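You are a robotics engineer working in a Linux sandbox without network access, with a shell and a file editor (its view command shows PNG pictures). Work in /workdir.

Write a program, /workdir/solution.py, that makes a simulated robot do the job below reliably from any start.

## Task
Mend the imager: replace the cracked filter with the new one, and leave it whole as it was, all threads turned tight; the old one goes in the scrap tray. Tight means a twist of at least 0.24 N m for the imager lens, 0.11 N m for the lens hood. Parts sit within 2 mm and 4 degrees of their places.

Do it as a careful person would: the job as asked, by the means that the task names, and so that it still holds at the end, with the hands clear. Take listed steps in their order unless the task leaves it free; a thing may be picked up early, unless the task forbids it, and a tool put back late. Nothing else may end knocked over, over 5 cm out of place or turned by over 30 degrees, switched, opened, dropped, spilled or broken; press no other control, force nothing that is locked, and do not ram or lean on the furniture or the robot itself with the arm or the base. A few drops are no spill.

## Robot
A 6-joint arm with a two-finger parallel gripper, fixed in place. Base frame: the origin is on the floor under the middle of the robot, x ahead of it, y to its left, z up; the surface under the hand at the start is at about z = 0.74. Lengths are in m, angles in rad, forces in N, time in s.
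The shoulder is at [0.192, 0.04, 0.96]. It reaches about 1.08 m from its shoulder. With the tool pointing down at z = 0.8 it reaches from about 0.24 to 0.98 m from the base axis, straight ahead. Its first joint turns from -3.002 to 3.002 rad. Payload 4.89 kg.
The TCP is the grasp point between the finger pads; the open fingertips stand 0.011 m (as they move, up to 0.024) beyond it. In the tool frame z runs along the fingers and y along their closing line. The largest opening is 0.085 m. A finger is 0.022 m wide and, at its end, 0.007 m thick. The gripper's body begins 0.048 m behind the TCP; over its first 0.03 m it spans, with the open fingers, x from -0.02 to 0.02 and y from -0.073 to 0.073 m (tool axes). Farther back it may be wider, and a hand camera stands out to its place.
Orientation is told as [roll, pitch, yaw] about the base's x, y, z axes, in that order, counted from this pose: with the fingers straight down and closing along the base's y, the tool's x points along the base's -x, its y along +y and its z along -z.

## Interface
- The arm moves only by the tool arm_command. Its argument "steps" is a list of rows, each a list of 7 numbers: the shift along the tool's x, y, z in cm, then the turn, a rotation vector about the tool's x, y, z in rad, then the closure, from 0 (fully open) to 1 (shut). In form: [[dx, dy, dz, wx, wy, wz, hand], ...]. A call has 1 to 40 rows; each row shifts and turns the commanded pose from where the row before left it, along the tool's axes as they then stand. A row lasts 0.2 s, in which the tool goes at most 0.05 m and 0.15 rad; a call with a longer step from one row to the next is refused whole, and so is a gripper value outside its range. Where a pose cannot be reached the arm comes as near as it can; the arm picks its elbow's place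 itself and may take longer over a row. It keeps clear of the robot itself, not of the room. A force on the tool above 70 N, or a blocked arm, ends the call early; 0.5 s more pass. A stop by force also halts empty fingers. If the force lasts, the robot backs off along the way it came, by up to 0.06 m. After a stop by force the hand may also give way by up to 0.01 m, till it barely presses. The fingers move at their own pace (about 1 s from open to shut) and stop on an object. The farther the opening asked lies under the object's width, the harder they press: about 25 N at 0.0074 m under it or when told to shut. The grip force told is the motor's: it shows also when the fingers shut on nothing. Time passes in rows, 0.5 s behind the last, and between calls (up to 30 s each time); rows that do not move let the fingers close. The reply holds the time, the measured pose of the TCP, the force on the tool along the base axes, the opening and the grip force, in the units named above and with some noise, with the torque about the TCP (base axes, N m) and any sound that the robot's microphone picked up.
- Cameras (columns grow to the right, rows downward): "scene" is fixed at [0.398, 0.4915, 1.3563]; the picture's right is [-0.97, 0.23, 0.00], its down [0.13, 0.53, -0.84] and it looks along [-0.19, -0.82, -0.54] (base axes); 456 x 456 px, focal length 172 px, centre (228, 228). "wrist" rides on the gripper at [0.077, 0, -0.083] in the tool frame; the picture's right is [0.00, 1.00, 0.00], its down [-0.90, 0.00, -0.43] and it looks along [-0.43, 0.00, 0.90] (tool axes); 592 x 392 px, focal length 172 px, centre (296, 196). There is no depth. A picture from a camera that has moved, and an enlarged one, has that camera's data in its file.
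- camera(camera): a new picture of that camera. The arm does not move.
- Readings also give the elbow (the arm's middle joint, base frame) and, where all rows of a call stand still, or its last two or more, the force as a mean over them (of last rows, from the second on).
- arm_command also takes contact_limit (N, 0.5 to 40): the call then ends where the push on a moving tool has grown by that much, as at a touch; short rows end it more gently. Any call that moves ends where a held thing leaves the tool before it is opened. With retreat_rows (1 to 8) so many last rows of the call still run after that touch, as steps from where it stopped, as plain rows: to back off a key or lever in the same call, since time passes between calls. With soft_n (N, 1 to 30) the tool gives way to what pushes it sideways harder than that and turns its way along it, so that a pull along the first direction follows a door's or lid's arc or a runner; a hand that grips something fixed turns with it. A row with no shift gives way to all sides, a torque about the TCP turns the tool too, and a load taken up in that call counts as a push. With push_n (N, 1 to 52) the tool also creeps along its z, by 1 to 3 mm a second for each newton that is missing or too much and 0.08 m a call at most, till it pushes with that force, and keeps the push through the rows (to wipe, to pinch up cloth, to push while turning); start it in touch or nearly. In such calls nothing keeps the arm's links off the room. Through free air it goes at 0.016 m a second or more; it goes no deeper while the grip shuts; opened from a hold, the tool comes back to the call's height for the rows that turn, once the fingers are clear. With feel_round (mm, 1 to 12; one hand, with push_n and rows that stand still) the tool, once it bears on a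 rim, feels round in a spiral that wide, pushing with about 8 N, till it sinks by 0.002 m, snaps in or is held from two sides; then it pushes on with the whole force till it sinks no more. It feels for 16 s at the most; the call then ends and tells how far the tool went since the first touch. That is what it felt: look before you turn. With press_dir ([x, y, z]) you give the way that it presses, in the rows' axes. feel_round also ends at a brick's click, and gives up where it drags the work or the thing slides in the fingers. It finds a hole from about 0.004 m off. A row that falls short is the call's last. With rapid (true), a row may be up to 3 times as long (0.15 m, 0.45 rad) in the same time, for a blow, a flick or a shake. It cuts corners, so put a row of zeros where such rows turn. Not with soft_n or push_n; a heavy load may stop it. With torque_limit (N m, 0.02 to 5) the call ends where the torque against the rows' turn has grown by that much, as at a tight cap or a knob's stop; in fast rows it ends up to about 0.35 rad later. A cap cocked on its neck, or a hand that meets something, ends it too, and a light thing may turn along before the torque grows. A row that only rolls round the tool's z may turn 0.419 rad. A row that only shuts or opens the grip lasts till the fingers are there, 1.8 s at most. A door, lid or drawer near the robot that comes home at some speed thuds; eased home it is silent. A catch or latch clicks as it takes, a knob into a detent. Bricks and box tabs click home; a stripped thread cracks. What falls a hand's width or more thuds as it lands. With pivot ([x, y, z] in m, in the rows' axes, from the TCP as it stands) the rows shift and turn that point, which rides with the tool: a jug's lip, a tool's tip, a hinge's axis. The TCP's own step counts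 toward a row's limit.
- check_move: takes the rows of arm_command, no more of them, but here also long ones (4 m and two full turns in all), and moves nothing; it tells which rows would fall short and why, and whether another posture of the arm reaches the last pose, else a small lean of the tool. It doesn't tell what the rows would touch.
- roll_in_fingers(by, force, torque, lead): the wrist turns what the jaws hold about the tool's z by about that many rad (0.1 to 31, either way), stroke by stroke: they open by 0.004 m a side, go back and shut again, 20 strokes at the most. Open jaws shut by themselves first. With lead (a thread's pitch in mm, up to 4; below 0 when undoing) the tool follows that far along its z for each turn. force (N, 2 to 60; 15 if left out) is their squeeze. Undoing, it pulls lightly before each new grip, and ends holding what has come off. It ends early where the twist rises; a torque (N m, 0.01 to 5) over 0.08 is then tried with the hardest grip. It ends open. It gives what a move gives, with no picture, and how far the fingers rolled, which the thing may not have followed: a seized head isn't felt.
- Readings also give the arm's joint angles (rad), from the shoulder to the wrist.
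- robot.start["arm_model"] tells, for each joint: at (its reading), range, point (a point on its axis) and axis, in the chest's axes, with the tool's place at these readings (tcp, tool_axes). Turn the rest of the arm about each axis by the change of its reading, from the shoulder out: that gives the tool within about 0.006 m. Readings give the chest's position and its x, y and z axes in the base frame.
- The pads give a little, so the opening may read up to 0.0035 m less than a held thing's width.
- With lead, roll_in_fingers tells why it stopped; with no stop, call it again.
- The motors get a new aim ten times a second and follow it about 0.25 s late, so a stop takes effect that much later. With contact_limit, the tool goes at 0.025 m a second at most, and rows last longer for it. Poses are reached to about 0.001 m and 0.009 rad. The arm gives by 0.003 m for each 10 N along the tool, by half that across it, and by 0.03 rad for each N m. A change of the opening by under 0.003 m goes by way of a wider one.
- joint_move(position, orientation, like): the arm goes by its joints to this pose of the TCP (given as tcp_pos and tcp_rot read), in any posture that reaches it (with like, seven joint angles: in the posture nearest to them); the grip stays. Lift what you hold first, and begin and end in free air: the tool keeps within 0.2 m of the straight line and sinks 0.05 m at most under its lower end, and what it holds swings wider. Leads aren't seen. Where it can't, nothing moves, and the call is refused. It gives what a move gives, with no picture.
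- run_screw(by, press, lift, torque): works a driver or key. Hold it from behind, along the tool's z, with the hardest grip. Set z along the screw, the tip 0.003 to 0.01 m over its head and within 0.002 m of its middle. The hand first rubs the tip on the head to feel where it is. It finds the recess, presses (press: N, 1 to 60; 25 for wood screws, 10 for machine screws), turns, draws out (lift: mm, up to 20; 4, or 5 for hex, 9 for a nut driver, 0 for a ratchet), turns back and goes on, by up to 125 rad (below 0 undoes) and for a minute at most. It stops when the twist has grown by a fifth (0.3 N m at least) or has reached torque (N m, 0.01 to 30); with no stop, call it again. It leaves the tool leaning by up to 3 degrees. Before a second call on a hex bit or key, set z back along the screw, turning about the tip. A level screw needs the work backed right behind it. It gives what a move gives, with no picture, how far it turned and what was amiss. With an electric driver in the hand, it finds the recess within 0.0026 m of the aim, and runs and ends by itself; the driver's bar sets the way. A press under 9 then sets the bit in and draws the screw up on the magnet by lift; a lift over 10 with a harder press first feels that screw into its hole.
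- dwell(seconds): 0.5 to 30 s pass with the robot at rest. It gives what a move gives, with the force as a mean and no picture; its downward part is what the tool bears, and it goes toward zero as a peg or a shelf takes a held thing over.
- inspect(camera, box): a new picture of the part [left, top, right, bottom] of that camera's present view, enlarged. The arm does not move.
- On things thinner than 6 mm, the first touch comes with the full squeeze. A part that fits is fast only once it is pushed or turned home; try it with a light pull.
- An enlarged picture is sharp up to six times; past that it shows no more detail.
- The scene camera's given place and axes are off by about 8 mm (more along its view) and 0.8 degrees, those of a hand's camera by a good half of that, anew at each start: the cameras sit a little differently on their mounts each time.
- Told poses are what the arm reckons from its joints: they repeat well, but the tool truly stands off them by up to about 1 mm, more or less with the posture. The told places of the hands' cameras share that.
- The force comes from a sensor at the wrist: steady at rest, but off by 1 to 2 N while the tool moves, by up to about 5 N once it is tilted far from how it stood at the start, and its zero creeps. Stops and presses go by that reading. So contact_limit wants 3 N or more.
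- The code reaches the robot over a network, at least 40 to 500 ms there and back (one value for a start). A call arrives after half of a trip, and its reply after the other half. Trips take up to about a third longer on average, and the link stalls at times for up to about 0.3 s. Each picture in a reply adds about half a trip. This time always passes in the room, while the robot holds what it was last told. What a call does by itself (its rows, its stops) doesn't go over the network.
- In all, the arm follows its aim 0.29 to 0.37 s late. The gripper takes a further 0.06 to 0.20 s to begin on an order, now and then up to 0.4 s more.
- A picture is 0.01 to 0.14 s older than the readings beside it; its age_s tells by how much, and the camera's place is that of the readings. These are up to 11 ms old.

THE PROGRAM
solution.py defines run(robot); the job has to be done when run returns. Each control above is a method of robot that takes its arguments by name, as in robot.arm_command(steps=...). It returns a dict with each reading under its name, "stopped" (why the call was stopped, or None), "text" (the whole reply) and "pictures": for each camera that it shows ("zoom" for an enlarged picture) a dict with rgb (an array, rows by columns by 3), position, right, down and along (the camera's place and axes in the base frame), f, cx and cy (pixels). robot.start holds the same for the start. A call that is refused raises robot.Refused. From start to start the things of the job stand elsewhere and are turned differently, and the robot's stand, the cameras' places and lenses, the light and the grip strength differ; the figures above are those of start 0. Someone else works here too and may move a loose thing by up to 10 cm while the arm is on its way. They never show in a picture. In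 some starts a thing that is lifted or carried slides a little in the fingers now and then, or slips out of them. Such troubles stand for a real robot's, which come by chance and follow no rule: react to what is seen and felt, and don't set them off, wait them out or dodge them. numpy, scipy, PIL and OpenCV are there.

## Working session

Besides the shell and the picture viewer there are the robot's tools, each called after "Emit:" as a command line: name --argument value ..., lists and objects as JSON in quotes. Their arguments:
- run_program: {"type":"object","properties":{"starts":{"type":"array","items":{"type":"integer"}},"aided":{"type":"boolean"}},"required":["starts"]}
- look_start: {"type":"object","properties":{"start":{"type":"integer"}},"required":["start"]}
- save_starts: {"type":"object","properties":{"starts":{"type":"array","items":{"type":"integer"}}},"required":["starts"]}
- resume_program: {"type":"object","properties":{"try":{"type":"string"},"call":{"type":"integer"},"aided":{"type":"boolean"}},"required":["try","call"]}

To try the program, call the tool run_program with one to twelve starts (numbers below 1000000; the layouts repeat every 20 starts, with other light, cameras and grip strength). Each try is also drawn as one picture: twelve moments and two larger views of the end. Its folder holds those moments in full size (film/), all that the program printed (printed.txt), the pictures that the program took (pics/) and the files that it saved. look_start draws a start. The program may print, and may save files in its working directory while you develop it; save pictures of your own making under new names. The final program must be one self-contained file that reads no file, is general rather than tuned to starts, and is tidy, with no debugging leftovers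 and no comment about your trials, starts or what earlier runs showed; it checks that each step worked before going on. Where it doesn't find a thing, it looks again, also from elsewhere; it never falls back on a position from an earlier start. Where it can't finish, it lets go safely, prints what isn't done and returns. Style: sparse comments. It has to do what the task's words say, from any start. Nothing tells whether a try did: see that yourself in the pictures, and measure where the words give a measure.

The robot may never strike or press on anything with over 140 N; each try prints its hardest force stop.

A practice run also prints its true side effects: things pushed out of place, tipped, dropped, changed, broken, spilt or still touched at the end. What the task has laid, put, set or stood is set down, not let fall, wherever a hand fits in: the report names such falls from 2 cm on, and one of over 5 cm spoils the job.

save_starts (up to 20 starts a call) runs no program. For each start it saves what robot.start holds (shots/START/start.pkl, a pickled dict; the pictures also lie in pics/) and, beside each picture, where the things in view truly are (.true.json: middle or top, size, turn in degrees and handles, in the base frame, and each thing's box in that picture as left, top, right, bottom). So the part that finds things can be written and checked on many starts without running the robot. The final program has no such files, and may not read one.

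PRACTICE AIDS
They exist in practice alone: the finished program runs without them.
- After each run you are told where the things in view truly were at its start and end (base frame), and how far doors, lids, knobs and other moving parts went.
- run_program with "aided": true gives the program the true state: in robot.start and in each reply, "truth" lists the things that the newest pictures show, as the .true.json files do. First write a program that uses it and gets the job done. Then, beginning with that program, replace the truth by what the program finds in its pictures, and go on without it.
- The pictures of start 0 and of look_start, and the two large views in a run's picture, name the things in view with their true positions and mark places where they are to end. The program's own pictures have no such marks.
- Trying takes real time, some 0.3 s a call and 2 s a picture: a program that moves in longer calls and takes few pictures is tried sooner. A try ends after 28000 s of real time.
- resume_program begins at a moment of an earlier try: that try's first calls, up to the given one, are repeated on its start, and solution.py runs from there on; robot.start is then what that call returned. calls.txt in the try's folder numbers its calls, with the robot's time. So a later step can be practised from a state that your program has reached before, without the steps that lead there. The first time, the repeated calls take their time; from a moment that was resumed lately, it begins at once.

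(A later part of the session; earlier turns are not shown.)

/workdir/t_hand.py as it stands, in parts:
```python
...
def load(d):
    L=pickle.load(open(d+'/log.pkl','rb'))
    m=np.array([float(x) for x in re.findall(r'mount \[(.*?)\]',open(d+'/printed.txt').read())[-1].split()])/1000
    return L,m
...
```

```bash
cd /workdir && sed -n 330,900p main.py
```

```text
        """Yaw, pitch and roll; the yaw is counted on through the wrist's whole range."""
        roll, pitch, yaw = self.now["tcp_rot"]
        joints = self.now["joint angles"]
        return np.array([yaw + 2 * np.pi * round((joints[0] - joints[-1] - yaw) / (2 * np.pi)), pitch, roll])

    @property
    def axes(self):
        return tool_axes(*self.angles)

    @property
    def width(self):
        return self.now["gripper_width"]

    def middle_yaw(self, pos):
        """The yaw at which the wrist is midway in its range when the tool is at pos."""
        here = self.pos
        return self.now["joint angles"][0] + np.angle(complex(*pos[:2]) / complex(*here[:2]))

    def command(self, rows, **options):
        self.now = self.robot.arm_command(steps=[[*map(float, row), self.closure] for row in rows], **options)
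        return bool(self.now["stopped"])

    def open_to(self, width):
        self.closure = float(np.clip(1 - width / 0.085, 0, 1))
        self.command([np.zeros(6)])

    def move(self, pos, yaw=None, pitch=None, step=0.035, **options):
        """Goes straight to the pose; tells whether something stopped it."""
        start, shift = self.angles, pos - self.pos
        turn = np.array([start[0] if yaw is None else yaw, start[1] if pitch is None else pitch, 0]) - start
        count = int(max(np.linalg.norm(shift) / step, np.linalg.norm(turn) / 0.13)) + 1
        axes = [tool_axes(*(start + turn * k / count)) for k in range(count + 1)]
        rows = [np.append(100 * shift @ a / count, Rotation.from_matrix(a.T @ b).as_rotvec())
                for a, b in zip(axes, axes[1:])]
        return any(self.command(rows[k:k + 40], **options) for k in range(0, count, 40))

    def go(self, pos, yaw=None, pitch=None, **options):
        if self.move(pos, yaw, pitch, **options):
            raise Trouble(self.now["stopped"])
        if np.linalg.norm(self.pos - pos) > 0.006 or (yaw is not None and abs(self.angles[0] - yaw) > 0.05):
            raise Trouble("the arm fell short of its aim")

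    def feel(self, pos, yaw=None, pitch=None, force=4):
        return self.move(pos, yaw, pitch, step=0.002, contact_limit=force)


class Job:
    def __init__(self, robot):
        self.robot, self.arm = robot, Arm(robot)
        self.mount, self.table = np.zeros(6), TABLE
        self.imager = None  # the foot of its axis
        self.load = None  # what the hand holds, and its pose in the tool's axes
        self.fixed = np.zeros((0, 3))
        self.things = {}  # name: (where it was last seen, points on its top)
        self.views = []
        self.solid = None
        lens = View(robot.start["pictures"]["wrist"])
        self.lens = lens, self.arm.pos, self.arm.axes

    def picture(self, camera="wrist"):
        picture = self.robot.camera(camera=camera)["pictures"][camera]
        return View(picture, self.mount) if camera == "wrist" else View(picture, on_hand=False)

    def close_up(self, point, half=0.04):
        """An enlarged picture of what lies within about half of the point."""
        lens, pos, axes = self.lens
        point = pos + axes @ ((point - self.arm.pos) @ self.arm.axes)
        size = np.array(lens.rgb.shape[1::-1])
        rows = np.clip(2 * lens.f * half / np.linalg.norm(point - lens.pos), size[1] / 6, size[1])
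        box = np.round(size * rows / size[1])
        corner = np.clip(np.round(lens.project(point) - box / 2), 0, size - box)
        reply = self.robot.inspect(camera="wrist", box=[int(k) for k in (*corner, *(corner + box))])
        return View(reply["pictures"]["zoom"], self.mount)

    # Keeping clear of things

    def note(self, name, place=None, tops=None):
        """Records where a loose thing stands, or that it stands there no more."""
        self.things.pop(name, None)
        if place is not None:
            self.things[name] = place, place + 0.022 * spokes(UP, 12) if tops is None else tops
        self.solid = None

    def clearance(self, poses, opening, ignore=None):
        if self.solid is None or self.solid[0] != ignore:
            tops = np.concatenate([self.fixed] + [t[1] for name, t in self.things.items() if name != ignore])
            points = (tops[:, None] - np.arange(0, 0.3, 0.01)[:, None] * UP).reshape(-1, 3)
            self.solid = ignore, cKDTree(points[points[:, 2] > self.table])
        hand = hand_points(opening)
        if self.load:
            part, held = self.load
            ring = held.top + part.radius * spokes(held.axis, 16)
            hand = np.concatenate([hand, ring, ring - part.height * held.axis])
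        points = np.concatenate([pos + hand @ tool_axes(yaw, pitch).T for pos, yaw, pitch in poses])
        return min(0.04, self.solid[1].query(points, distance_upper_bound=0.04)[0].min())

    def best_yaw(self, place, pose_at, opening, ignore=None):
        """The yaw at which pose_at leaves the hand most room."""
        yaws = self.arm.middle_yaw(place) + np.linspace(-2.7, 2.7, 37)
        room = np.array([self.clearance([pose_at(yaw)], opening, ignore) for yaw in yaws])
        return yaws[np.argmax(room - 0.001 * abs(yaws - self.arm.angles[0]))]

    def travel(self, pos, yaw, pitch=0.0):
        """Goes up, across and down to the pose, no higher than the way needs."""
        arm = self.arm
        start, end = np.append(arm.pos, arm.angles[:2]), np.append(pos, [yaw, pitch])
        count = int(max(apart(start, end) / 0.015, abs(end - start)[3:].max() / 0.15)) + 2
        way = np.linspace(start, end, count)
        wanted = min([0.025] + [self.clearance([(p[:3], *p[3:])], arm.width) - 0.002 for p in (start, end)])
        height = max(start[2], end[2])
        while height < self.table + LOOKOUT and self.clearance(
                [(np.append(p[:2], height), *p[3:]) for p in way], arm.width) < wanted:
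            height += 0.015
        if height > start[2] + 0.005:
            arm.go(np.append(start[:2], height))
        if height > end[2] + 0.005:
            arm.go(np.append(end[:2], height), yaw, pitch)
        arm.go(pos, yaw, pitch)

    # Finding things

    def find_imager(self):
        """Looks round, draws near the likeliest place and ends over the hood."""
        arm = self.arm
        spots = square(self.table * UP, 1.0, 0.008).reshape(-1, 3)
        spots = spots[(abs(apart(spots, 0) - 0.62) < 0.33) & (spots[:, 0] > -0.3)]
        votes, weights = np.zeros(len(spots)), np.full(len(spots), 1.0)
        arm.open_to(0.085)
        arm.go(np.append(arm.pos[:2], max(arm.pos[2], self.table + LOOKOUT + 0.04)), pitch=0)
        views = [self.picture("scene")]
        for _ in range(10):
            middle = arm.middle_yaw(arm.pos)
            for yaw in sorted(middle + np.array([-1.05, 0, 1.05]), reverse=bool(arm.angles[0] > middle)):
                arm.go(arm.pos, yaw, 0)
                views.append(self.picture())
            for view in views:
                vote = imager_votes(view, spots)
                weight = np.isfinite(vote) * np.clip(0.7 / np.linalg.norm(spots - view.pos, axis=1), 0, 2) ** 2
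                votes, weights = votes + weight * np.nan_to_num(vote), weights + weight
            views, spot = [], spots[np.argmax(votes / weights)]
            gap = apart(spot, arm.pos)
            if gap > 0.15:
                arm.move(arm.pos + (spot - arm.pos) * [1, 1, 0] * min(0.25, gap - 0.06) / gap)
                continue
            arm.move(spot + LOOKOUT * UP)
            guess = spot + HOOD_TOP * UP
            hood = find_upright(self.close_up(guess), HOOD_RIM, guess, 0.025, 0.036, 0.0015)
            print("imager", spot, hood)
            if hood.share > 0.6:
                self.imager = np.append(hood.top[:2], self.table)
                return hood.top
            votes[apart(spots, spot) < 0.02] = -1e3
        raise Trouble("the imager is not to be seen")

    def survey(self, place, pairs=False):
        """Pictures all round from high over the place; with pairs, each has a partner beside it."""
        arm, views, partners = self.arm, [], []
        above, middle = np.append(place[:2], self.table + LOOKOUT), arm.middle_yaw(place)
        if arm.pos[2] < above[2] - 0.005:
            arm.go(np.append(arm.pos[:2], above[2]))
        for yaw in sorted(middle + np.array([-2.35, -0.8, 0.8, 2.35]), reverse=bool(arm.angles[0] > middle)):
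            arm.go(above, yaw, 0)
            views.append(self.picture())
            if pairs:
                arm.go(above + 0.036 * arm.axes[:, 1], yaw, 0)
                partners.append(self.picture())
        return views, partners

    def touch_hood(self, top, margin):
        """The height of the hood's rim, felt with the fingertips."""
        self.arm.go(top + (FINGERTIP + margin) * UP, pitch=0)
        self.arm.open_to(0.04)
        touched = self.arm.feel(top + (FINGERTIP - margin) * UP, force=3)
        height = self.arm.pos[2] - FINGERTIP
        self.arm.go(self.arm.pos + 0.015 * UP)
        if not touched:
            raise Trouble("the fingers did not meet the hood")
        return height

    def measure_imager(self, top):
        """Finds the imager's axis and height, and how the hand's camera really sits."""
        arm, views, tops = self.arm, [], []
        middle = arm.middle_yaw(top)
        sense = 1 if arm.angles[0] > middle else -1
        rounds = (((2.35, 0, 0), (0.8, 0.03, 0.03), (-0.8, 0, 0), (-2.35, 0.02, -0.03)),
                  ((-2.35, 0, 0), (-0.8, 0, 0), (0.8, 0, 0)))
        for stands, height, reach, depth in zip(rounds, (0.075, 0.03), (0.018, 0.004), (0.024, 0.006)):
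            for turn, ahead, aside in stands:
                yaw = middle + sense * turn
                arm.go(top + tool_axes(yaw) @ [-ahead, aside, -height], yaw, 0)
                view = self.close_up(top, 0.055)
                hood = find_upright(view, HOOD_RIM, top, reach, depth)
                print("cal", hood)
                if hood.share > 0.5:
                    views.append(view)
                    tops.append(hood.top)
            if len(views) < 3:
                raise Trouble("the hood's rim does not show")
            self.mount, top = calibrate(views, tops, np.mean(tops, 0)[2] if height > 0.05 else top[2])
            tops = [top] * len(views)
        self.mount, top = calibrate(views, tops, self.touch_hood(top, 0.022))
        self.imager = top - HOOD_TOP * UP
        self.table = self.imager[2]
        print("mount", self.mount * 1000, "top", top)

    def map_bench(self):
        top = self.find_imager()
        views, partners = self.survey(top, pairs=True)
        self.measure_imager(top)
        for view in views + partners:
            view.adjust(self.mount)
        cloud = np.concatenate([stereo(a, b) for a, b in zip(views, partners)])
        cloud = cloud[(cloud[:, 2] > self.table + 0.03) & (apart(cloud, self.imager) > 0.06)]
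        cloud = cloud[cKDTree(cloud).query_ball_point(cloud, 0.02, return_length=True) >= 5]
        imager = [self.imager + height * UP + radius * spokes(UP, 24) for radius, height in
                  ((0.012, HOOD_TOP), (0.025, HOOD_TOP), (0.03, 0.07), (0.042, 0.06), (0.05, 0.025))]
        self.fixed = np.concatenate([cloud, fill_board(cloud, self.table), *imager])
        self.views = self.unmask(views)
        around = plan_view(self.views, self.imager + 0.12 * spokes(UP, 100))
        self.mat = np.nanmedian(around, 0)
        tray = find_tray(self.views, self.imager, self.table)
        if tray:
            self.note("tray", *tray)
        for spot in self.spots(FILTER, self.views)[:1]:
            self.note("new filter", spot)
        print("things", {k: v[0] for k, v in self.things.items()}, "mat", self.mat)

    def unmask(self, views):
        """Blanks what is fixed and tall in these views, so that only the table's things are left."""
        for view in views:
            view.hide(self.fixed, 0.01)
        return views

    def spots(self, part, views):
        """Where on the table the views show something of the part's colour and size, likeliest first."""
        grid = square(self.imager + 0.7 * part.height * UP, 0.45, 0.003)
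        colour = plan_view(views, grid)
        if part.red:
            mask = colour[..., 0] > 1.35 * colour[..., 1:].max(-1) + 10
            mask &= colour[..., 1] < 1.5 * colour[..., 2] + 10
        else:
            mask = (colour.max(-1) < 0.6 * self.mat.max()) & (colour[..., 0] < 1.5 * colour[..., 1])
            mask &= colour[..., 1] < 1.5 * colour[..., 2] + 5
        labels, count = ndimage.label(ndimage.binary_closing(mask, iterations=2))
        areas = np.bincount(labels.ravel()) * 0.003 ** 2 / (np.pi * part.radius ** 2)
        mask = ((areas > 0.15) & (areas < 3))[labels] & (labels > 0) & (apart(grid, 0) > 0.3)
        score = ndimage.gaussian_filter(mask.astype(float), 0.6 * part.radius / 0.003)
        return [np.append(spot[:2], self.table + part.height) for spot in peaks(grid, score, 0.04, 0.25, 4)]

    def look_down(self, place):
        """A picture from over the place, past the hand and its load."""
        def pose_at(yaw):
            return np.append(place[:2], self.table + 0.19) - 0.09 * tool_axes(yaw)[:, 0], yaw, 0.0

        self.travel(*pose_at(self.best_yaw(place, pose_at, self.arm.width)))
        return self.unmask([self.picture()])

    def looks(self, place):
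        """Ever wider looks for something that was last seen at the place."""
        if place is not None:
            yield self.look_down(place)
        inward = -self.imager * [1, 1, 0] / np.linalg.norm(self.imager[:2])
        for shift in (0 * inward, 0.15 * inward, *(k * np.cross(inward, UP) + 0.08 * inward for k in (-0.15, 0.15))):
            self.views = self.unmask(self.survey(self.imager + shift)[0])
            yield self.views

    def last_seen(self, name):
        return self.things[name][0] if name in self.things else None

    def examine(self, part, name, top):
        """Stands over the part, ready to take it; gives its pose, or None if it is not there."""
        opening = 2 * part.radius + 0.02
        self.arm.open_to(opening)
        for _ in range(3):
            grip = top + (FINGERTIP - part.grip_depth) * UP
            yaw = self.best_yaw(top, lambda yaw: (grip, yaw, 0.0), opening, name)
            self.travel(top + 0.06 * UP, yaw)
            view = self.close_up(top, 0.05)
            pose = find_upright(view, part, top, 0.02, 0.006)
            print("examine", name, top, pose)
            if pose.share < 0.6 or (part.red and cracked(view, pose) != (name == "old filter")):
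                return None
            if apart(pose.top, top) < 0.005:
                return pose
            top = pose.top
        return None

    def locate(self, part, name):
        """Finds a part where it was, else on the imager, else anywhere on the table."""
        last = self.last_seen(name)
        pose = None if last is None else self.examine(part, name, last)
        if pose:
            return pose
        self.note(name)
        for views in self.looks(last):
            for spot in self.spots(part, views):
                pose = self.examine(part, name, spot)
                if pose:
                    return pose
        raise Trouble(f"the {name} is not to be seen")

    def free_spot(self, views, centre, half):
        """A place on the bare mat with room all round."""
        grid = square(np.append(centre[:2], self.table), half, 0.004)
        colour = np.log(plan_view(views, grid) + 5) - np.log(self.mat + 5)
        light = np.nan_to_num(colour.mean(-1), nan=-1)
        bare = (np.ptp(colour, axis=-1) < 0.1) & (abs(light) < 0.35)
        bare &= ndimage.morphological_gradient(light, 3) < 0.1
        labels, _ = ndimage.label(bare)
        counts = np.bincount(labels[bare & (apart(grid, centre) < 0.13)], minlength=1)
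        room = 0.004 * ndimage.distance_transform_edt(np.pad(bare & (labels == counts.argmax()), 1))[1:-1, 1:-1]
        score = np.minimum(room, 0.08) - 0.1 * apart(grid, centre)
        spots = peaks(grid, np.where(room > 0.04, score, -1), 0.04, -0.5, 1)
        print("free", spots, room.max())
        return spots[0] if spots else None

    # Handling

    def see_load(self, part):
        """Measures how the part lies between the fingers."""
        arm = self.arm
        if abs(arm.width - 2 * part.radius + 0.001) > 0.004:
            self.load = None
            raise Trouble(f"the {part.name} is not in the fingers")
        x, y, z = arm.axes.T
        usual = arm.pos + (FINGERTIP - part.grip_depth) * z
        tops = usual + lattice((x, -0.014, 0.014, 0.001), (z, -0.006, 0.018, 0.001))
        axes = [np.sin(tilt) * x - np.cos(tilt) * z for tilt in np.linspace(-0.48, 0.48, 13)]
        pose = find_rim(self.close_up(usual + 0.004 * z, 0.042), part, tops, axes, [x, y, z], [y])
        held = Pose((pose.top - arm.pos) @ arm.axes, pose.axis @ arm.axes, pose.share)
        print("load", part.name, held, arm.width)
        if pose.share > 0.35:
            self.load = part, held
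        return pose.share > 0.35

    def take(self, part, name, pose):
        arm = self.arm
        if arm.move(pose.top + (FINGERTIP - part.grip_depth) * UP, pitch=0, step=0.005, contact_limit=5):
            raise Trouble(f"the fingers met something on their way down to the {name}")
        arm.open_to(2 * part.radius - 0.012)
        if not self.see_load(part) or abs(self.load[1].top[0]) > 0.005:
            self.load = None
            raise Trouble(f"the grip on the {name} is bad")
        self.note(name)
        self.lift(0.025)

    def lift(self, height):
        self.arm.go(self.arm.pos + height * UP, step=0.005, contact_limit=12)

    def carry_pose(self, top, yaw):
        """The tool's pose that holds the load level with its top at this point."""
        held = self.load[1]
        pitch = np.arctan2(held.axis[0], -held.axis[2])
        return top - tool_axes(yaw, pitch) @ held.top, yaw, pitch

    def load_top(self):
        return self.arm.pos + self.arm.axes @ self.load[1].top

    def lower(self, top, approach, opening):
        """Lowers the load until it bears on something; gives how far over top it then is."""
        arm, part = self.arm, self.load[0]
        yaw = self.best_yaw(top, lambda yaw: self.carry_pose(top + approach * UP, yaw), opening)
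        self.travel(*self.carry_pose(top + (approach + 0.025) * UP, yaw))
        for gap in (0.008, 0.003):
            if not self.see_load(part):
                raise Trouble(f"the {part.name} does not show between the fingers")
            if arm.move(*self.carry_pose(top + (approach + gap) * UP, yaw), step=0.004, contact_limit=4):
                break
        else:
            if not arm.feel(*self.carry_pose(top - 0.006 * UP, yaw)):
                self.see_load(part)
                raise Trouble(f"the {part.name} met nothing to stand on")
        self.see_load(part)
        print("lower", self.load_top() - top, arm.now["contact_force"], arm.now["stopped"])
        return self.load_top()[2] - top[2]

    def fit(self, top, approach, tolerance):
        """Slides the load over the lens until its top is within tolerance of top."""
        over = self.lower(top, approach, 2 * self.load[0].radius + 0.012)
        if over > tolerance:
            self.arm.command([np.zeros(6)] * 3, push_n=10, feel_round=4)
            self.see_load(self.load[0])
            over = self.load_top()[2] - top[2]
            print("felt", over, self.arm.now["text"])
        if over > tolerance:
            self.lift(0.02)
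            raise Trouble(f"the {self.load[0].name} does not go on")

    def let_go(self, name):
        self.note(name, self.load_top())
        self.arm.open_to(2 * self.load[0].radius + 0.012)
        self.load = None

    def put_down(self, name, floor):
        part = self.load[0]
        if self.lower(floor + part.height * UP, 0.003, 2 * part.radius + 0.012) > 0.004:
            self.lift(0.03)
            raise Trouble(f"something is in the way of the {name}")
        self.let_go(name)
        self.arm.go(self.arm.pos + 0.05 * UP)

    def roll(self, by, **options):
        lead = float(np.copysign(THREAD_LEAD, by))
        self.arm.now = self.robot.roll_in_fingers(by=by, force=30, lead=lead, **options)
        print("roll", self.arm.now["text"])

    # The steps of the job

    def unscrew_hood(self):
        arm, top = self.arm, self.imager + HOOD_TOP * UP
        arm.open_to(0.068)
        self.travel(top + 0.04 * UP, arm.angles[0])
        arm.go(top + (FINGERTIP - HOOD.grip_depth) * UP, step=0.005, contact_limit=5)
        for _ in range(3):
            self.roll(-24)
            if arm.now["stopped"] and "come off" in arm.now["stopped"]:
                break
        arm.open_to(2 * HOOD.radius - 0.012)
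        self.see_load(HOOD)
        self.lift(0.035)

    def park_hood(self):
        if not self.load:
            return
        spot = self.free_spot(self.views, self.imager, 0.3)
        if spot is not None:
            spot = self.free_spot(self.look_down(spot), spot, 0.1)
        if spot is None:
            self.views = self.unmask(self.survey(self.imager)[0])
            raise Trouble("no room on the mat for the hood")
        self.put_down("hood", spot)

    def scrap_old_filter(self):
        if not self.load:
            self.things.setdefault("old filter", (self.imager + FILTER_TOP * UP, np.zeros((0, 3))))
            self.take(FILTER, "old filter", self.locate(FILTER, "old filter"))
        for views in self.looks(self.last_seen("tray")):
            tray = find_tray(views, self.imager, self.table)
            if tray:
                break
        else:
            raise Trouble("the scrap tray is not to be seen")
        print("tray", tray[0])
        self.note("tray", *tray)
        self.put_down("old filter", tray[0])

    def fit_new_filter(self):
        top = self.imager + FILTER_TOP * UP
        if not self.load:
            self.take(FILTER, "new filter", self.locate(FILTER, "new filter"))
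        self.fit(top, 0.008, 0.0015)
        self.let_go("new filter")
        self.arm.go(top + 0.04 * UP, pitch=0)
        view = self.close_up(top)
        pose = find_rim(view, FILTER, square(top, 0.004, 0.001), [UP], np.eye(3), [X, Y])
        print("seated", pose.top - top, pose)
        if pose.share < 0.6 or np.linalg.norm(pose.top - top) > 0.002 or pose.axis[2] < np.cos(0.05):
            raise Trouble("the new filter is not seated")

    def fit_hood(self):
        if not self.load:
            self.take(HOOD, "hood", self.locate(HOOD, "hood"))
        self.fit(self.imager + (HOOD_TOP + 0.0023) * UP, 0.021, 0.002)
        self.let_go("hood")

    def tighten_hood(self):
        arm, top = self.arm, self.imager + HOOD_TOP * UP
        arm.open_to(0.064)
        arm.go(top + (FINGERTIP - HOOD.grip_depth + 0.002) * UP, pitch=0)
        self.roll(24, torque=0.15)
        arm.open_to(0.064)
        arm.go(top + (FINGERTIP - HOOD.grip_depth) * UP, arm.middle_yaw(top) + 1.0, 0)
        arm.open_to(2 * HOOD.radius - 0.012)
        rest, twist = arm.now["wrist_torque"][2], 0
        for _ in range(60):
            arm.command([[0, 0, 0, 0, 0, 0.025], np.zeros(6), np.zeros(6)])
            twist = arm.now["wrist_torque"][2] - rest
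            print("twist", arm.angles[0], twist)
            if twist > TIGHT:
                break
        arm.open_to(0.064)
        over = self.touch_hood(top, 0.006) - top[2]
        print("over", over)
        if twist < TIGHT or over > 0.0012:
            raise Trouble("the hood is not tight")

    def attempt(self, step, tries=5):
        for left in reversed(range(tries)):
            try:
                return step()
            except (Trouble, self.robot.Refused) as trouble:
                print(f"{step.__name__}: {trouble}")
                self.recover()
                if not left:
                    raise Trouble(str(trouble)) from trouble

    def recover(self):
        arm = self.arm
        arm.command([np.zeros(6)] * 3)
        if self.load and abs(arm.width - 2 * self.load[0].radius + 0.001) > 0.004:
            self.load = None
        if not self.load:
            arm.open_to(min(0.085, max(0.06, arm.width + 0.012)))
        arm.move(arm.pos + 0.04 * UP, step=0.01)


def run(robot):
    job = Job(robot)
    steps = [job.map_bench, job.unscrew_hood, job.park_hood, job.scrap_old_filter, job.fit_new_filter,
             job.fit_hood, job.tighten_hood]
    try:
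        for step in steps:
            job.attempt(step, 3)
    except Trouble as trouble:
        print(f"Not done: {step.__name__}: {trouble}")
    job.arm.move(np.append(job.arm.pos[:2], job.table + LOOKOUT))
```

```bash
cd /workdir && cat dev.py; cat pl.py; cat loads.py; ls; ls runs | tail -30
```

```text
# ---- development wrapper ----
import pickle as _pickle
np.set_printoptions(precision=4, suppress=True, linewidth=200)
_run = run
class _Spy:
    def __init__(s, robot):
        s.r, s.start, s.Refused, s.n, s.log, s.last, s.T = robot, robot.start, robot.Refused, 0, [], robot.start, {}
    def __getattr__(s, name):
        def call(**kw):
            r = getattr(s.r, name)(**kw); s.n += 1
            if 'tcp_pos' in r: s.last = r
            if r.get('stopped'): print(f"  [{s.n}] t={r.get('t')} {name} stopped: {r['stopped']} F={r.get('contact_force')} p={r.get('tcp_pos')} w={r.get('gripper_width')}")
            for k, p in (r.get('pictures') or {}).items():
                s.log.append(dict(p, n=s.n, kind=k, tcp=s.last['tcp_pos'], rot=s.last['tcp_rot'], w=s.last['gripper_width'], truth=r.get('truth')))
                out = ''
                for t in r.get('truth') or []:
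                    if t['name'] in ('lens hood', 'cracked filter', 'new filter', 'scrap tray', 'imager lens'):
                        v = (t['centre'], t['tilt'])
                        if s.T.get(t['name']) != v: out += f" {t['name']} {t['centre']} tilt {t['tilt']};"
                        s.T[t['name']] = v
                print(f"  [{s.n}] {k} t={s.last['t']}{out}")
            return r
        return call
def run(robot):
    spy = _Spy(robot)
    try:
        _run(spy)
    finally:
        _pickle.dump(spy.log, open('log.pkl', 'wb'))
import sys,re
for d in sys.argv[1:]:
    t=open(d+'/printed.txt').read()
    t=re.sub(r'Pose\(top=array\(|\), axis=array\(|np.float64\(|array\(','',t).replace('), share=',' ')
    t=re.sub(r'(\d\.\d{4})\d+',r'\1',t)
    t=t.replace('the force on the tool changed by as much as was asked; the commanded pose now lies on the row\'s line, as far along as the tool got','touch')
    t=re.sub(r' +',' ',t)
    print('\n'.join(l[:230] for l in t.split('\n') if not l.startswith(('tcp_','contact_f','mean f','wrist_t','gripper_w','grasp_f','joint a','elbow','chest','joints allow')) and not re.fullmatch(r' \[\d+\] \w+ t=[\d.]+',l)))
import sys,re,numpy as np
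for d in sys.argv[1:]:
    import os
    t=open(d+('/log.txt' if os.path.exists(d+'/log.txt') else '/printed.txt')).read()
    out=[]
    for l in t.split('\n'):
        n=[float(x) for x in re.findall(r'(?<![a-z\d])-?\d+\.\d*(?:e-?\d+)?',l)]
        if l.startswith('load'): out.append(f"{l.split()[1][0]}({n[0]*1e3:.1f},{n[2]*1e3:.1f},{np.degrees(n[3]):.0f}°,{n[6]:.2f})")
        elif l.startswith('examine'): out.append(f"|ex {l.split()[1]} d={np.hypot(n[0]-n[3],n[1]-n[4])*1e3:.0f} s={n[-1]:.2f}")
        elif l.startswith('lower'): out.append(f"low{n[2]*1e3:.1f}")
        elif l.startswith('felt'): out.append(f"felt{n[0]*1e3:.1f}")
    print(d[-7:],' '.join(out))
data.py
dev.py
ex1.py
ex10.py
ex2.py
ex3.py
ex4.py
ex5.py
ex6.py
ex7.py
ex8.py
ex9.py
find.py
lib.py
loads.py
main.py
pics
pl.py
runs
sheet.py
shots
solution.py
start0
t_cal.py
t_find.py
t_hand.py
t_map.py
t_prof.py
t_rad.py
t_st.py
t_un.py
v
vis.py
012_start0
012_start1
012_start11
012_start12
012_start13
012_start4
013_start11
014_start20
014_start21
014_start24
014_start25
014_start26
014_start30
014_start31
014_start32
014_start33
014_start37
015_start24
016_start0
016_start1
016_start10
016_start11
016_start12
016_start2
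016_start3
016_start5
016_start6
016_start7
016_start8
016_start9
```

```bash
cd /workdir && ls runs/016_start1 runs/016_start0; ls runs/016_start1/film | head -20; cat shots/0/pics/*scene*.true.json | head -80; python3 -c "
import pickle
s=pickle.load(open('shots/0/start.pkl','rb'))
print(s.keys()); print(s['arm_model'])"
```

```text
runs/016_start0:
calls.txt
film
film.png
log.pkl
pics
printed.txt
solution.py

runs/016_start1:
calls.txt
film
film.png
log.pkl
pics
printed.txt
solution.py
00_0s.png
01_9s.png
02_22s.png
03_40s.png
04_54s.png
05_67s.png
06_79s.png
07_94s.png
08_109s.png
09_215s.png
10_241s.png
11_263s.png
{"time_s": 0.0, "things": [{"name": "new filter", "centre": [0.237, -0.527, 0.747], "size": [0.04, 0.04, 0.014], "yaw": 93.0, "tilt": 0, "foot_top_z": [0.74, 0.754]}, {"name": "lamp ring", "centre": [0.485, -0.544, 0.803], "size": [0.058, 0.058, 0.01], "yaw": 180.0, "tilt": 0, "foot_top_z": [0.798, 0.808]}, {"name": "imager lens", "centre": [0.485, -0.544, 0.832], "size": [0.041, 0.041, 0.056], "yaw": 180.0, "tilt": 0, "foot_top_z": [0.804, 0.86], "box": [175, 214, 182, 219]}, {"name": "lens hood", "centre": [0.485, -0.544, 0.864], "size": [0.05, 0.05, 0.036], "yaw": 180.0, "tilt": 0, "foot_top_z": [0.846, 0.882], "box": [173, 206, 182, 215]}, {"name": "scrap tray inside", "top": [0.66, -0.534, 0.744], "size": [0.1, 0.08], "yaw": 0.0}, {"name": "brown mailer left inner wall", "centre": [0.093, -0.488, 0.741], "handles": [[0.111, -0.488, 0.741]], "moves": "turns", "axis": [0.0, -1.0, 0.0], "pivot": [0.068, -0.488, 0.741], "now": 0.0, "shut_open": [90.0, 0.0], "box": [233, 219, 243, 227]}, {"name": "loan battery", "centre": [0.183, -0.614, 0.753], "size": [0.07, 0.04, 0.026], "yaw": -92.0, "tilt": 0, "foot_top_z": [0.74, 0.766], "box": [219, 211, 225, 219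]}, {"name": "brown mailer left wall top", "centre": [0.065, -0.488, 0.741], "moves": "turns", "axis": [0.0, -1.0, 0.0], "pivot": [0.063, -0.488, 0.741], "now": -0.0, "shut_open": [90.0, 0.0]}, {"name": "brown mailer left outer wall", "centre": [0.037, -0.488, 0.741], "moves": "turns", "axis": [0.0, -1.0, 0.0], "pivot": [0.011, -0.488, 0.741], "now": -0.0, "shut_open": [90.0, 0.0]}]}dict_keys(['stopped', 'text', 't', 'tcp_pos', 'tcp_rot', 'contact_force', 'wrist_torque', 'gripper_width', 'grasp_force', 'joint angles', 'elbow', 'chest position', 'chest axes', 'pictures', 'arm_model'])
{'at': [-1.27496, -0.08796, 0.0, 1.85546, 1.76627, 1.57115, -1.27496], 'range': [[-2.96706, 2.96706], [-1.65806, 1.95477], [0.0, 0.0], [0.03491, 2.86234], [-1.15192, 4.76475], [-2.96706, 2.96706], [-3.05433, 3.05433]], 'point': [[0.06, 0.0, 0.0], [0.192, 0.0402, 0.0], [0.192, 0.0402, 0.0], [0.0558, 0.0378, 0.4234], [0.1679, -0.33, 0.3468], [0.2894, -0.2929, 0.3468], [0.3184, -0.3885, 0.2467]], 'axis': [[0.0, 0.0, 1.0], [0.9566, 0.2915, 0.0], [0.0, 0.0, 0.0], [0.9566, 0.2915, 0.0], [-0.9566, -0.2915, 0.0], [-0.2915, 0.9566, 0.0011], [-0.0007, 0.001, -1.0]], 'slides': [False, False, False, False, False, False, False], 'tcp': [0.3183, -0.3884, 0.1046], 'tool_axes': [[-1.0, 0.0001, 0.0007], [0.0001, 1.0, 0.001], [-0.0007, 0.001, -1.0]]}
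```

```bash
cd /workdir && python3 pl.py runs/016_start0 | head -120
```

```text
 [3] scene t=2.0 new filter [0.237, -0.527, 0.747] tilt 0; imager lens [0.485, -0.544, 0.832] tilt 0; lens hood [0.485, -0.544, 0.864] tilt 0;
 [5] wrist t=3.2 cracked filter [0.485, -0.544, 0.861] tilt 0;
 [12] wrist t=11.4 scrap tray [0.66, -0.534, 0.753] tilt 0;
imager [ 0.48 -0.536 0.74 ] [ 0.4908, -0.5407, 0.8745][0., 0., 1.] 0.9615))
cal [ 0.4794, -0.5443, 0.8757][0., 0., 1.] 0.9562))
cal [ 0.4862, -0.5488, 0.8753][0., 0., 1.] 1.0))
cal [ 0.491 , -0.5419, 0.8749][0., 0., 1.] 0.9780))
cal [ 0.4836, -0.5372, 0.8757][0., 0., 1.] 0.9890))
cal [ 0.4848, -0.5433, 0.8755][0., 0., 1.] 0.9728))
cal [ 0.4851, -0.5432, 0.8751][0., 0., 1.] 0.9834))
cal [ 0.485 , -0.5437, 0.8746][0., 0., 1.] 0.9230))
 [51] t=61.9 arm_command stopped: stopped in row 10: touch F=[0.3, -0.2, 0.5] p=[0.4849, -0.5437, 0.9044] w=0.0403
mount [-3.4723 -2.679 -7.9537 -4.5098 2.864 -5.7589] top [ 0.485 -0.5432 0.8819]
things {'tray': [ 0.658 , -0.5332, 0.7439]), 'new filter': [ 0.236 , -0.5252, 0.7539])} mat [102.5436 105.5388 101.2957]
roll t: 139.1
fingers rolled: -16.057
strokes: 6
 [57] t=158.1 roll_in_fingers stopped: it has come off its thread and is still held F=[0.1, 0.4, -0.9] p=[0.485, -0.544, 0.8882] w=0.0496
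roll t: 158.1
fingers rolled: -3.142
strokes: 2
stopped: it has come off its thread and is still held
 [59] zoom t=158.9 lens hood [0.485, -0.544, 0.872] tilt 0;
load lens hood [-0.0011, -0.0003, -0.0009][ 0.0009, -0. , -1. ] 0.8114)) 0.0496
free [[ 0.485 , -0.6872, 0.7399])] 0.1109
 [63] wrist t=164.5 lens hood [0.543, -0.618, 0.913] tilt 1;
free [[ 0.485 , -0.6872, 0.7399])] 0.0873
 [66] zoom t=167.4 lens hood [0.484, -0.687, 0.786] tilt 0;
load lens hood [-0.0012, -0.0002, -0.001 ][ 0.0022, 0. , -1. ] 0.9210)) 0.0496
 [68] zoom t=169.4 lens hood [0.485, -0.689, 0.769] tilt 0;
load lens hood [-0.0012, -0.0001, -0.0012][-0.0004, 0. , -1. ] 0.8938)) 0.0496
 [70] t=172.9 arm_command stopped: stopped in row 7: touch F=[0.2, 0.0, -0.2] p=[0.4837, -0.6878, 0.7747] w=0.0496
 [71] zoom t=172.9 lens hood [0.484, -0.688, 0.758] tilt 0;
load lens hood [-0.0012, -0.0003, -0.0011][ 0.0063, 0. , -1. ] 0.9292)) 0.0496
lower [-0.0003 0.0001 -0.0001] [0.2, 0.0, -0.2] stopped in row 7: touch
examine old filter [ 0.485 -0.5432 0.8679] [ 0.4853, -0.5427, 0.8677][0., 0., 1.] 0.9914))
load filter [-0.0003, -0.0002, 0.0114][ 0.0105, -0. , -0.9999] 1.0)) 0.0397
 [84] wrist t=189.4 cracked filter [0.694, -0.451, 0.912] tilt 1;
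tray [ 0.661 -0.5332 0.7439]
 [87] zoom t=193.1 cracked filter [0.661, -0.534, 0.777] tilt 1;
load filter [ 0.0001, -0.0002, 0.0124][ 0.0134, 0. , -0.9999] 0.9570)) 0.0397
 [89] zoom t=194.9 cracked filter [0.661, -0.534, 0.763] tilt 2;
load filter [ 0.0002, -0.0004, 0.0125][ 0.0106, -0. , -0.9999] 0.9442)) 0.0397
 [91] t=198.1 arm_command stopped: stopped in row 6: touch F=[-0.1, -0.1, 0.2] p=[0.6609, -0.5327, 0.7703] w=0.0397
 [92] zoom t=198.1 cracked filter [0.661, -0.534, 0.751] tilt 1;
load filter [ 0.0003, -0.0003, 0.0122][ 0.0163, 0. , -0.9999] 0.9484)) 0.0397
lower [0.0002 0. 0.0002] [-0.1, -0.1, 0.2] stopped in row 6: touch
 [99] zoom t=208.2 cracked filter [0.661, -0.534, 0.751] tilt 0;
examine new filter [ 0.236 -0.5252 0.7539] [ 0.2368, -0.5261, 0.7537][0., 0., 1.] 1.0))
fit_new_filter: the filter is not in the fingers
 [108] zoom t=219.9 new filter [0.196, -0.444, 0.747] tilt 0;
examine new filter [ 0.236 -0.5252 0.7539] [ 0.243 , -0.5302, 0.7539][0., 0., 1.] 0.0)
examine new filter [ 0.197 -0.4412 0.7539] [ 0.1966, -0.442 , 0.7537][0., 0., 1.] 1.0))
load filter [0.0012, 0.0001, 0.0115][ 0.0093, -0. , -1. ] 1.0)) 0.0397
 [123] zoom t=239.1 new filter [0.485, -0.544, 0.889] tilt 1;
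load filter [ 0.001 , -0.0006, 0.0166][ 0.0009, 0. , -1. ] 0.9699)) 0.0397
 [125] zoom t=240.8 new filter [0.485, -0.544, 0.877] tilt 1;
load filter [ 0.0009, -0.0001, 0.0168][ 0.002, -0. , -1. ] 0.9655)) 0.0397
 [127] t=244.5 arm_command stopped: stopped in row 9: touch F=[0.2, 0.2, -0.1] p=[0.4848, -0.5422, 0.8846] w=0.0397
 [128] zoom t=244.5 new filter [0.485, -0.544, 0.861] tilt 0;
load filter [ 0.0005, -0.0003, 0.0173][ 0.0167, -0. , -0.9999] 0.9957)) 0.0397
lower [ 0.0002 0.0004 -0.0006] [0.2, 0.2, -0.1] stopped in row 9: touch
seated [ 0.0003 0.0002 -0.0001] [ 0.4852, -0.543 , 0.8678][ 0.0026, -0.0129, 0.9999] 0.9914))
examine hood [ 0.4847 -0.6871 0.7758] [ 0.4844, -0.6864, 0.7754][0., 0., 1.] 0.8991))
 [139] zoom t=257.2 lens hood [0.485, -0.688, 0.758] tilt 0;
load lens hood [ 0.0011, -0.0004, -0.0028][ 0.0054, -0. , -1. ] 0.9017)) 0.0496
 [143] zoom t=262.6 lens hood [0.485, -0.544, 0.912] tilt 1;
load lens hood [ 0.0016, -0.0003, -0.0036][ 0.0069, -0. , -1. ] 0.8169)) 0.0493
 [145] zoom t=264.8 lens hood [0.484, -0.544, 0.895] tilt 0;
load lens hood [ 0.0007, -0.0005, -0.0036][ 0.0031, 0. , -1. ] 0.8705)) 0.0493
 [147] t=269.4 arm_command stopped: stopped in row 13: touch F=[0.4, 0.4, -0.2] p=[0.4841, -0.5428, 0.8852] w=0.0493
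 [148] zoom t=269.4 lens hood [0.484, -0.545, 0.871] tilt 1;
load lens hood [-0.0023, -0.0003, -0.0024][-0.0558, -0. , -0.9984] 0.6622)) 0.0493
lower [-0.0007 0.0027 0.0034] [0.4, 0.4, -0.2] stopped in row 13: touch
 [149] t=275.9 arm_command stopped: stopped in row 3: it sank and bears again, or is held from two sides; the commanded pose is now the measured one F=[1.2, -0.3, 0.2] p=[0.4844, -0.5422, 0.8803] w=0.0493
 [150] zoom t=275.9 lens hood [0.485, -0.544, 0.866] tilt 0;
load lens hood [-0.0016, -0.0003, -0.0028][-0.0294, -0. , -0.9996] 0.6637)) 0.0493
felt -0.0010 t: 275.9
the tool went since the first touch: [0.0, 0.0002, 0.0]
stopped in row 3: it sank and bears again, or is held from two sides; the commanded pose is now the measured one
 [154] t=357.9 roll_in_fingers stopped: the twist at the wrist rose to the torque asked for F=[0.1, -0.3, -0.4] p=[0.4846, -0.5441, 0.88] w=0.0733
roll t: 357.9
fingers rolled: 18.378
strokes: 8
stopped: the twist at the wrist rose to the torque asked for
twist -0.127 0.17
twist -0.149 0.1800
twist -0.177 0.17
twist -0.197 0.17
twist -0.23 0.2
twist -0.25 0.1800
twist -0.274 0.2100
twist -0.298 0.28
twist -0.325 0.33
 [170] t=380.3 arm_command stopped: stopped in row 5: touch F=[-0.2, -0.1, 0.1] p=[0.4853, -0.543, 0.9042] w=0.0397
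over -0.0001
```

View /workdir/runs/016_start1/film.png

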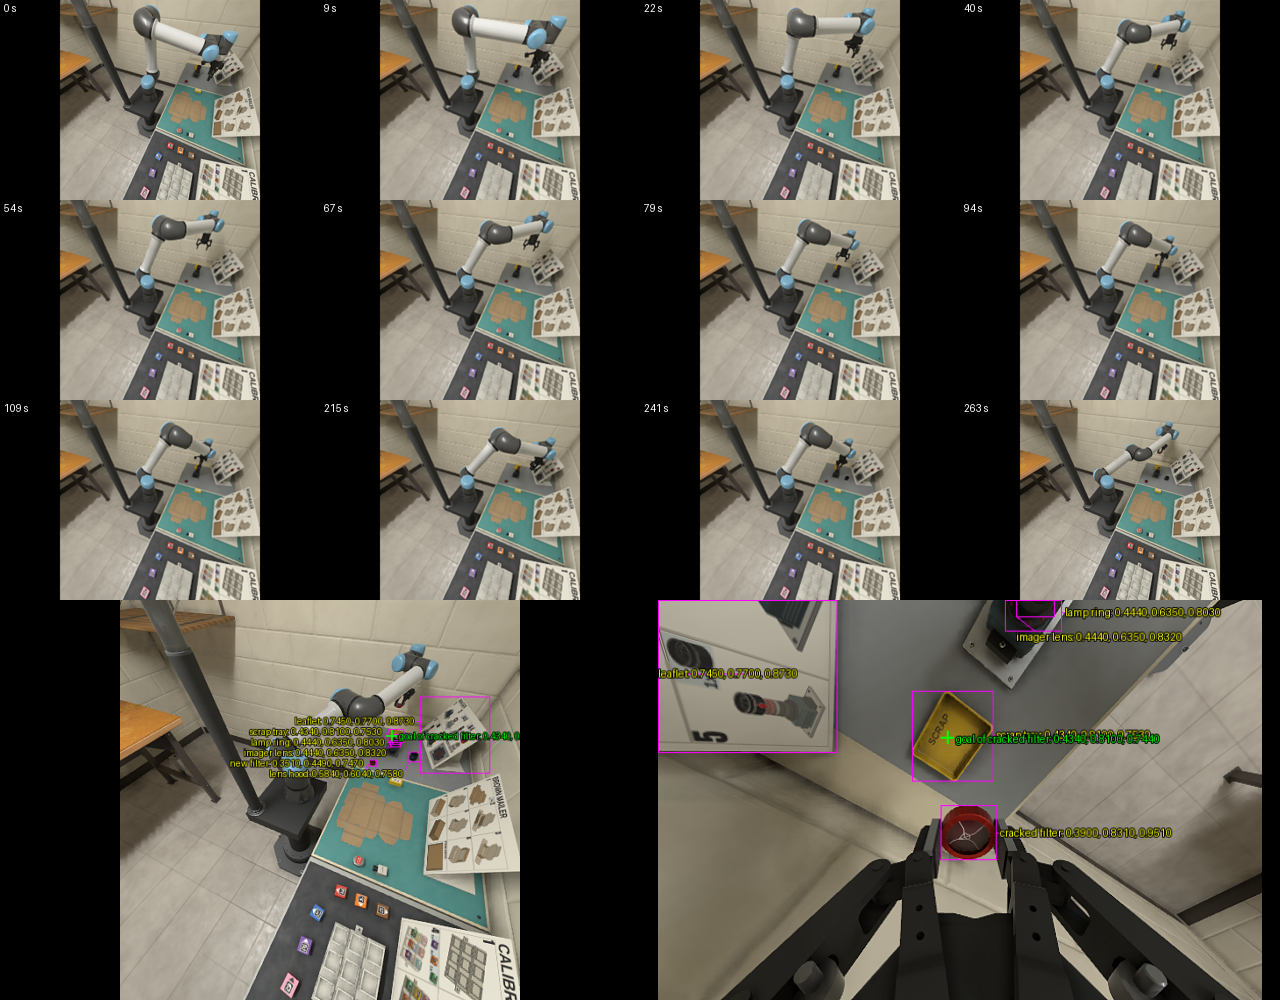

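```bash
cd /workdir && cat > lay.py <<'E'
import json,glob,pickle,re,numpy as np,os
L={k:{} for k in range(20)}
names=('new filter','lens hood','scrap tray','leaflet')
for k in range(20):
    for f in glob.glob(f'shots/{k}/pics/*.true.json'):
        for t in json.load(open(f))['things']:
            n=t['name']
            if n in names or 'leaflet' in n: L[k].setdefault(n,(t.get('centre'),t.get('yaw')))
    s=pickle.load(open(f'shots/{k}/start.pkl','rb')); L[k]['tcp']=(s['tcp_pos'],s['joint angles'][0])
for d in sorted(glob.glob('runs/*')):
    k=int(d.split('start')[1])%20
    if not os.path.exists(d+'/log.pkl'): continue
    try: log=pickle.load(open(d+'/log.pkl','rb'))
    except Exception as e: continue
    for p in log:
        if not isinstance(p,dict): continue
        for t in p.get('truth') or []:
            n=t['name']
            if n in names or 'leaflet' in n: L[k].setdefault(n,(t.get('centre'),t.get('yaw')))
for k in range(20):
    o=f'{k:2d} '
    for n in ('tcp',)+names:
        if n in L[k]:
            c,y=L[k][n]; o+=f"{n[:6]} ({c[0]:.3f},{c[1]:.3f}) r={np.hypot(c[0]-.06,c[1]):.3f} y{y:.0f} | "
    print(o)
pickle.dump(L,open('lay.pkl','wb'))
E
python3 lay.py; cat data.py | head -40; cat t_find.py | head -60
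```

```text
 0 tcp (0.318,-0.388) r=0.466 y-1 | new fi (0.237,-0.527) r=0.556 y93 | lens h (0.485,-0.544) r=0.690 y180 | scrap  (0.660,-0.534) r=0.803 y180 | leafle (0.560,-0.872) r=1.005 y-165 | 
 1 tcp (0.523,0.202) r=0.505 y0 | new fi (0.351,0.449) r=0.535 y-72 | lens h (0.444,0.635) r=0.742 y-90 | scrap  (0.434,0.810) r=0.892 y-90 | leafle (0.803,0.065) r=0.746 y-90 | 
 2 tcp (0.334,0.296) r=0.403 y0 | new fi (0.490,0.501) r=0.660 y-60 | lens h (0.394,0.635) r=0.717 y-90 | scrap  (0.384,0.810) r=0.872 y-90 | leafle (0.677,0.645) r=0.893 y-89 | 
 3 tcp (0.540,0.253) r=0.542 y0 | new fi (0.413,0.515) r=0.624 y-130 | lens h (0.444,0.685) r=0.785 y-90 | scrap  (0.434,0.860) r=0.938 y-90 | leafle (0.803,0.115) r=0.752 y-90 | 
 4 tcp (0.325,0.350) r=0.439 y1 | new fi (0.527,0.711) r=0.851 y173 | lens h (0.444,0.635) r=0.742 y-90 | scrap  (0.434,0.810) r=0.892 y-90 | leafle (0.735,0.675) r=0.955 y-101 | 
 5 tcp (0.197,0.421) r=0.443 y1 | new fi (0.343,0.370) r=0.466 y-79 | lens h (0.494,0.585) r=0.728 y-90 | scrap  (0.484,0.760) r=0.870 y-90 | leafle (0.719,0.564) r=0.867 y-76 | 
 6 tcp (-0.110,0.508) r=0.536 y2 | new fi (0.289,0.654) r=0.693 y-85 | lens h (0.394,0.585) r=0.674 y-90 | scrap  (0.384,0.760) r=0.826 y-90 | leafle (0.753,0.015) r=0.693 y-90 | 
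 7 tcp (0.038,0.559) r=0.559 y1 | new fi (0.468,0.471) r=0.623 y-17 | lens h (0.394,0.635) r=0.717 y-90 | scrap  (0.384,0.810) r=0.872 y-90 | leafle (0.706,0.701) r=0.953 y-90 | 
 8 tcp (0.361,0.397) r=0.498 y1 | new fi (0.338,0.392) r=0.481 y-92 | lens h (0.444,0.585) r=0.700 y-90 | scrap  (0.434,0.760) r=0.847 y-90 | leafle (0.760,0.632) r=0.943 y-79 | 
 9 tcp (0.401,0.456) r=0.569 y1 | new fi (0.390,0.747) r=0.817 y91 | lens h (0.494,0.685) r=0.811 y-90 | scrap  (0.484,0.860) r=0.959 y-90 | leafle (0.719,0.811) r=1.045 y-77 | 
10 tcp (0.266,-0.587) r=0.621 y-1 | new fi (0.405,-0.418) r=0.542 y3 | lens h (0.535,-0.494) r=0.685 y180 | scrap  (0.710,-0.484) r=0.810 y180 | leafle (0.568,-0.791) r=0.940 y172 | 
11 tcp (0.536,0.163) r=0.503 y0 | new fi (0.507,0.564) r=0.720 y108 | lens h (0.394,0.735) r=0.807 y-90 | scrap  (0.271,0.614) r=0.649 y-141 | leafle (0.753,0.165) r=0.712 y-90 | 
12 tcp (0.315,0.519) r=0.578 y1 | new fi (0.503,0.517) r=0.681 y150 | lens h (0.494,0.635) r=0.769 y-90 | scrap  (0.398,0.621) r=0.707 y-86 | leafle (0.712,0.749) r=0.993 y-102 | 
13 tcp (0.147,0.479) r=0.487 y1 | new fi (0.548,0.566) r=0.747 y-40 | lens h (0.444,0.585) r=0.700 y-90 | scrap  (0.434,0.760) r=0.847 y-90 | leafle (0.803,0.015) r=0.743 y-90 | 
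14 tcp (0.424,0.284) r=0.462 y0 | new fi (0.457,0.494) r=0.634 y-180 | lens h (0.394,0.635) r=0.717 y-90 | 
15 tcp (0.466,0.322) r=0.518 y0 | new fi (0.271,0.491) r=0.534 y-44 | lens h (0.394,0.635) r=0.717 y-90 | leafle (0.632,0.540) r=0.787 y-91 | 
16 tcp (0.421,0.433) r=0.564 y1 | new fi (0.411,0.533) r=0.638 y-100 | lens h (0.444,0.685) r=0.785 y-90 | 
17 tcp (0.279,0.428) r=0.481 y1 | new fi (0.281,0.670) r=0.706 y-130 | lens h (0.394,0.735) r=0.807 y-90 | scrap  (0.384,0.910) r=0.966 y-90 | leafle (0.615,0.804) r=0.977 y-70 | 
18 tcp (0.416,0.349) r=0.499 y1 | new fi (0.306,0.530) r=0.584 y93 | lens h (0.394,0.635) r=0.717 y-90 | 
19 tcp (0.236,0.599) r=0.625 y1 | new fi (0.340,0.475) r=0.551 y-70 | lens h (0.444,0.635) r=0.742 y-90 | scrap  (0.434,0.810) r=0.892 y-90 | 
import pickle,glob,numpy as np
def logs(pat='runs/014_*'):
    for d in sorted(glob.glob(pat)):
        L=pickle.load(open(d+'/log.pkl','rb'))
        T={}
        for p in L:
            for t in p['truth'] or []:
                if t['name']=='leaflet':
                    hood=[x for q in L for x in q['truth'] if x['name']=='lens hood'][0]
                    if np.linalg.norm(np.subtract(t['centre'],hood['centre']))>0.45: continue
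                T.setdefault(t['name'],t)
        yield d,L,T
from find import *; from data import *; import json,time
np.set_printoptions(precision=3,suppress=True,linewidth=200)
spots=lattice(((1,0,0),-0.3,1.0,0.008),((0,1,0),-1,1,0.008))+TABLE*UP
r=np.linalg.norm(spots[:,:2],axis=1); spots=spots[(r>0.3)&(r<1.0)]
def V(p,h):
    v=View(p); v.on_hand=h; return v
def rep(tag,views,c):
    t=time.time(); s=imager_votes(views,spots); P=peaks(spots,s,0.06,4)
    print(tag,' '.join(f"{sc:.2f}@{np.linalg.norm(p[:2]-c[:2])*1000:.0f}" for p,sc in P),'%.1fs'%(time.time()-t))
for i in range(20):
    s=pickle.load(open(f'shots/{i}/start.pkl','rb'))
    c=[t['centre'] for f in glob.glob(f'shots/{i}/pics/*.true.json') for t in json.load(open(f))['things'] if t['name'] in('lens hood','imager lens','lamp ring')][0]
    rep(i,[V(s['pictures']['wrist'],True),V(s['pictures']['scene'],False)],np.array(c))
for d,L,T in logs():
    rep(d[-2:],[V(p,p['tag']!='scene') for p in L if p['tag'] in('start','scene','pan')],np.array(T['lens hood']['centre']))
```

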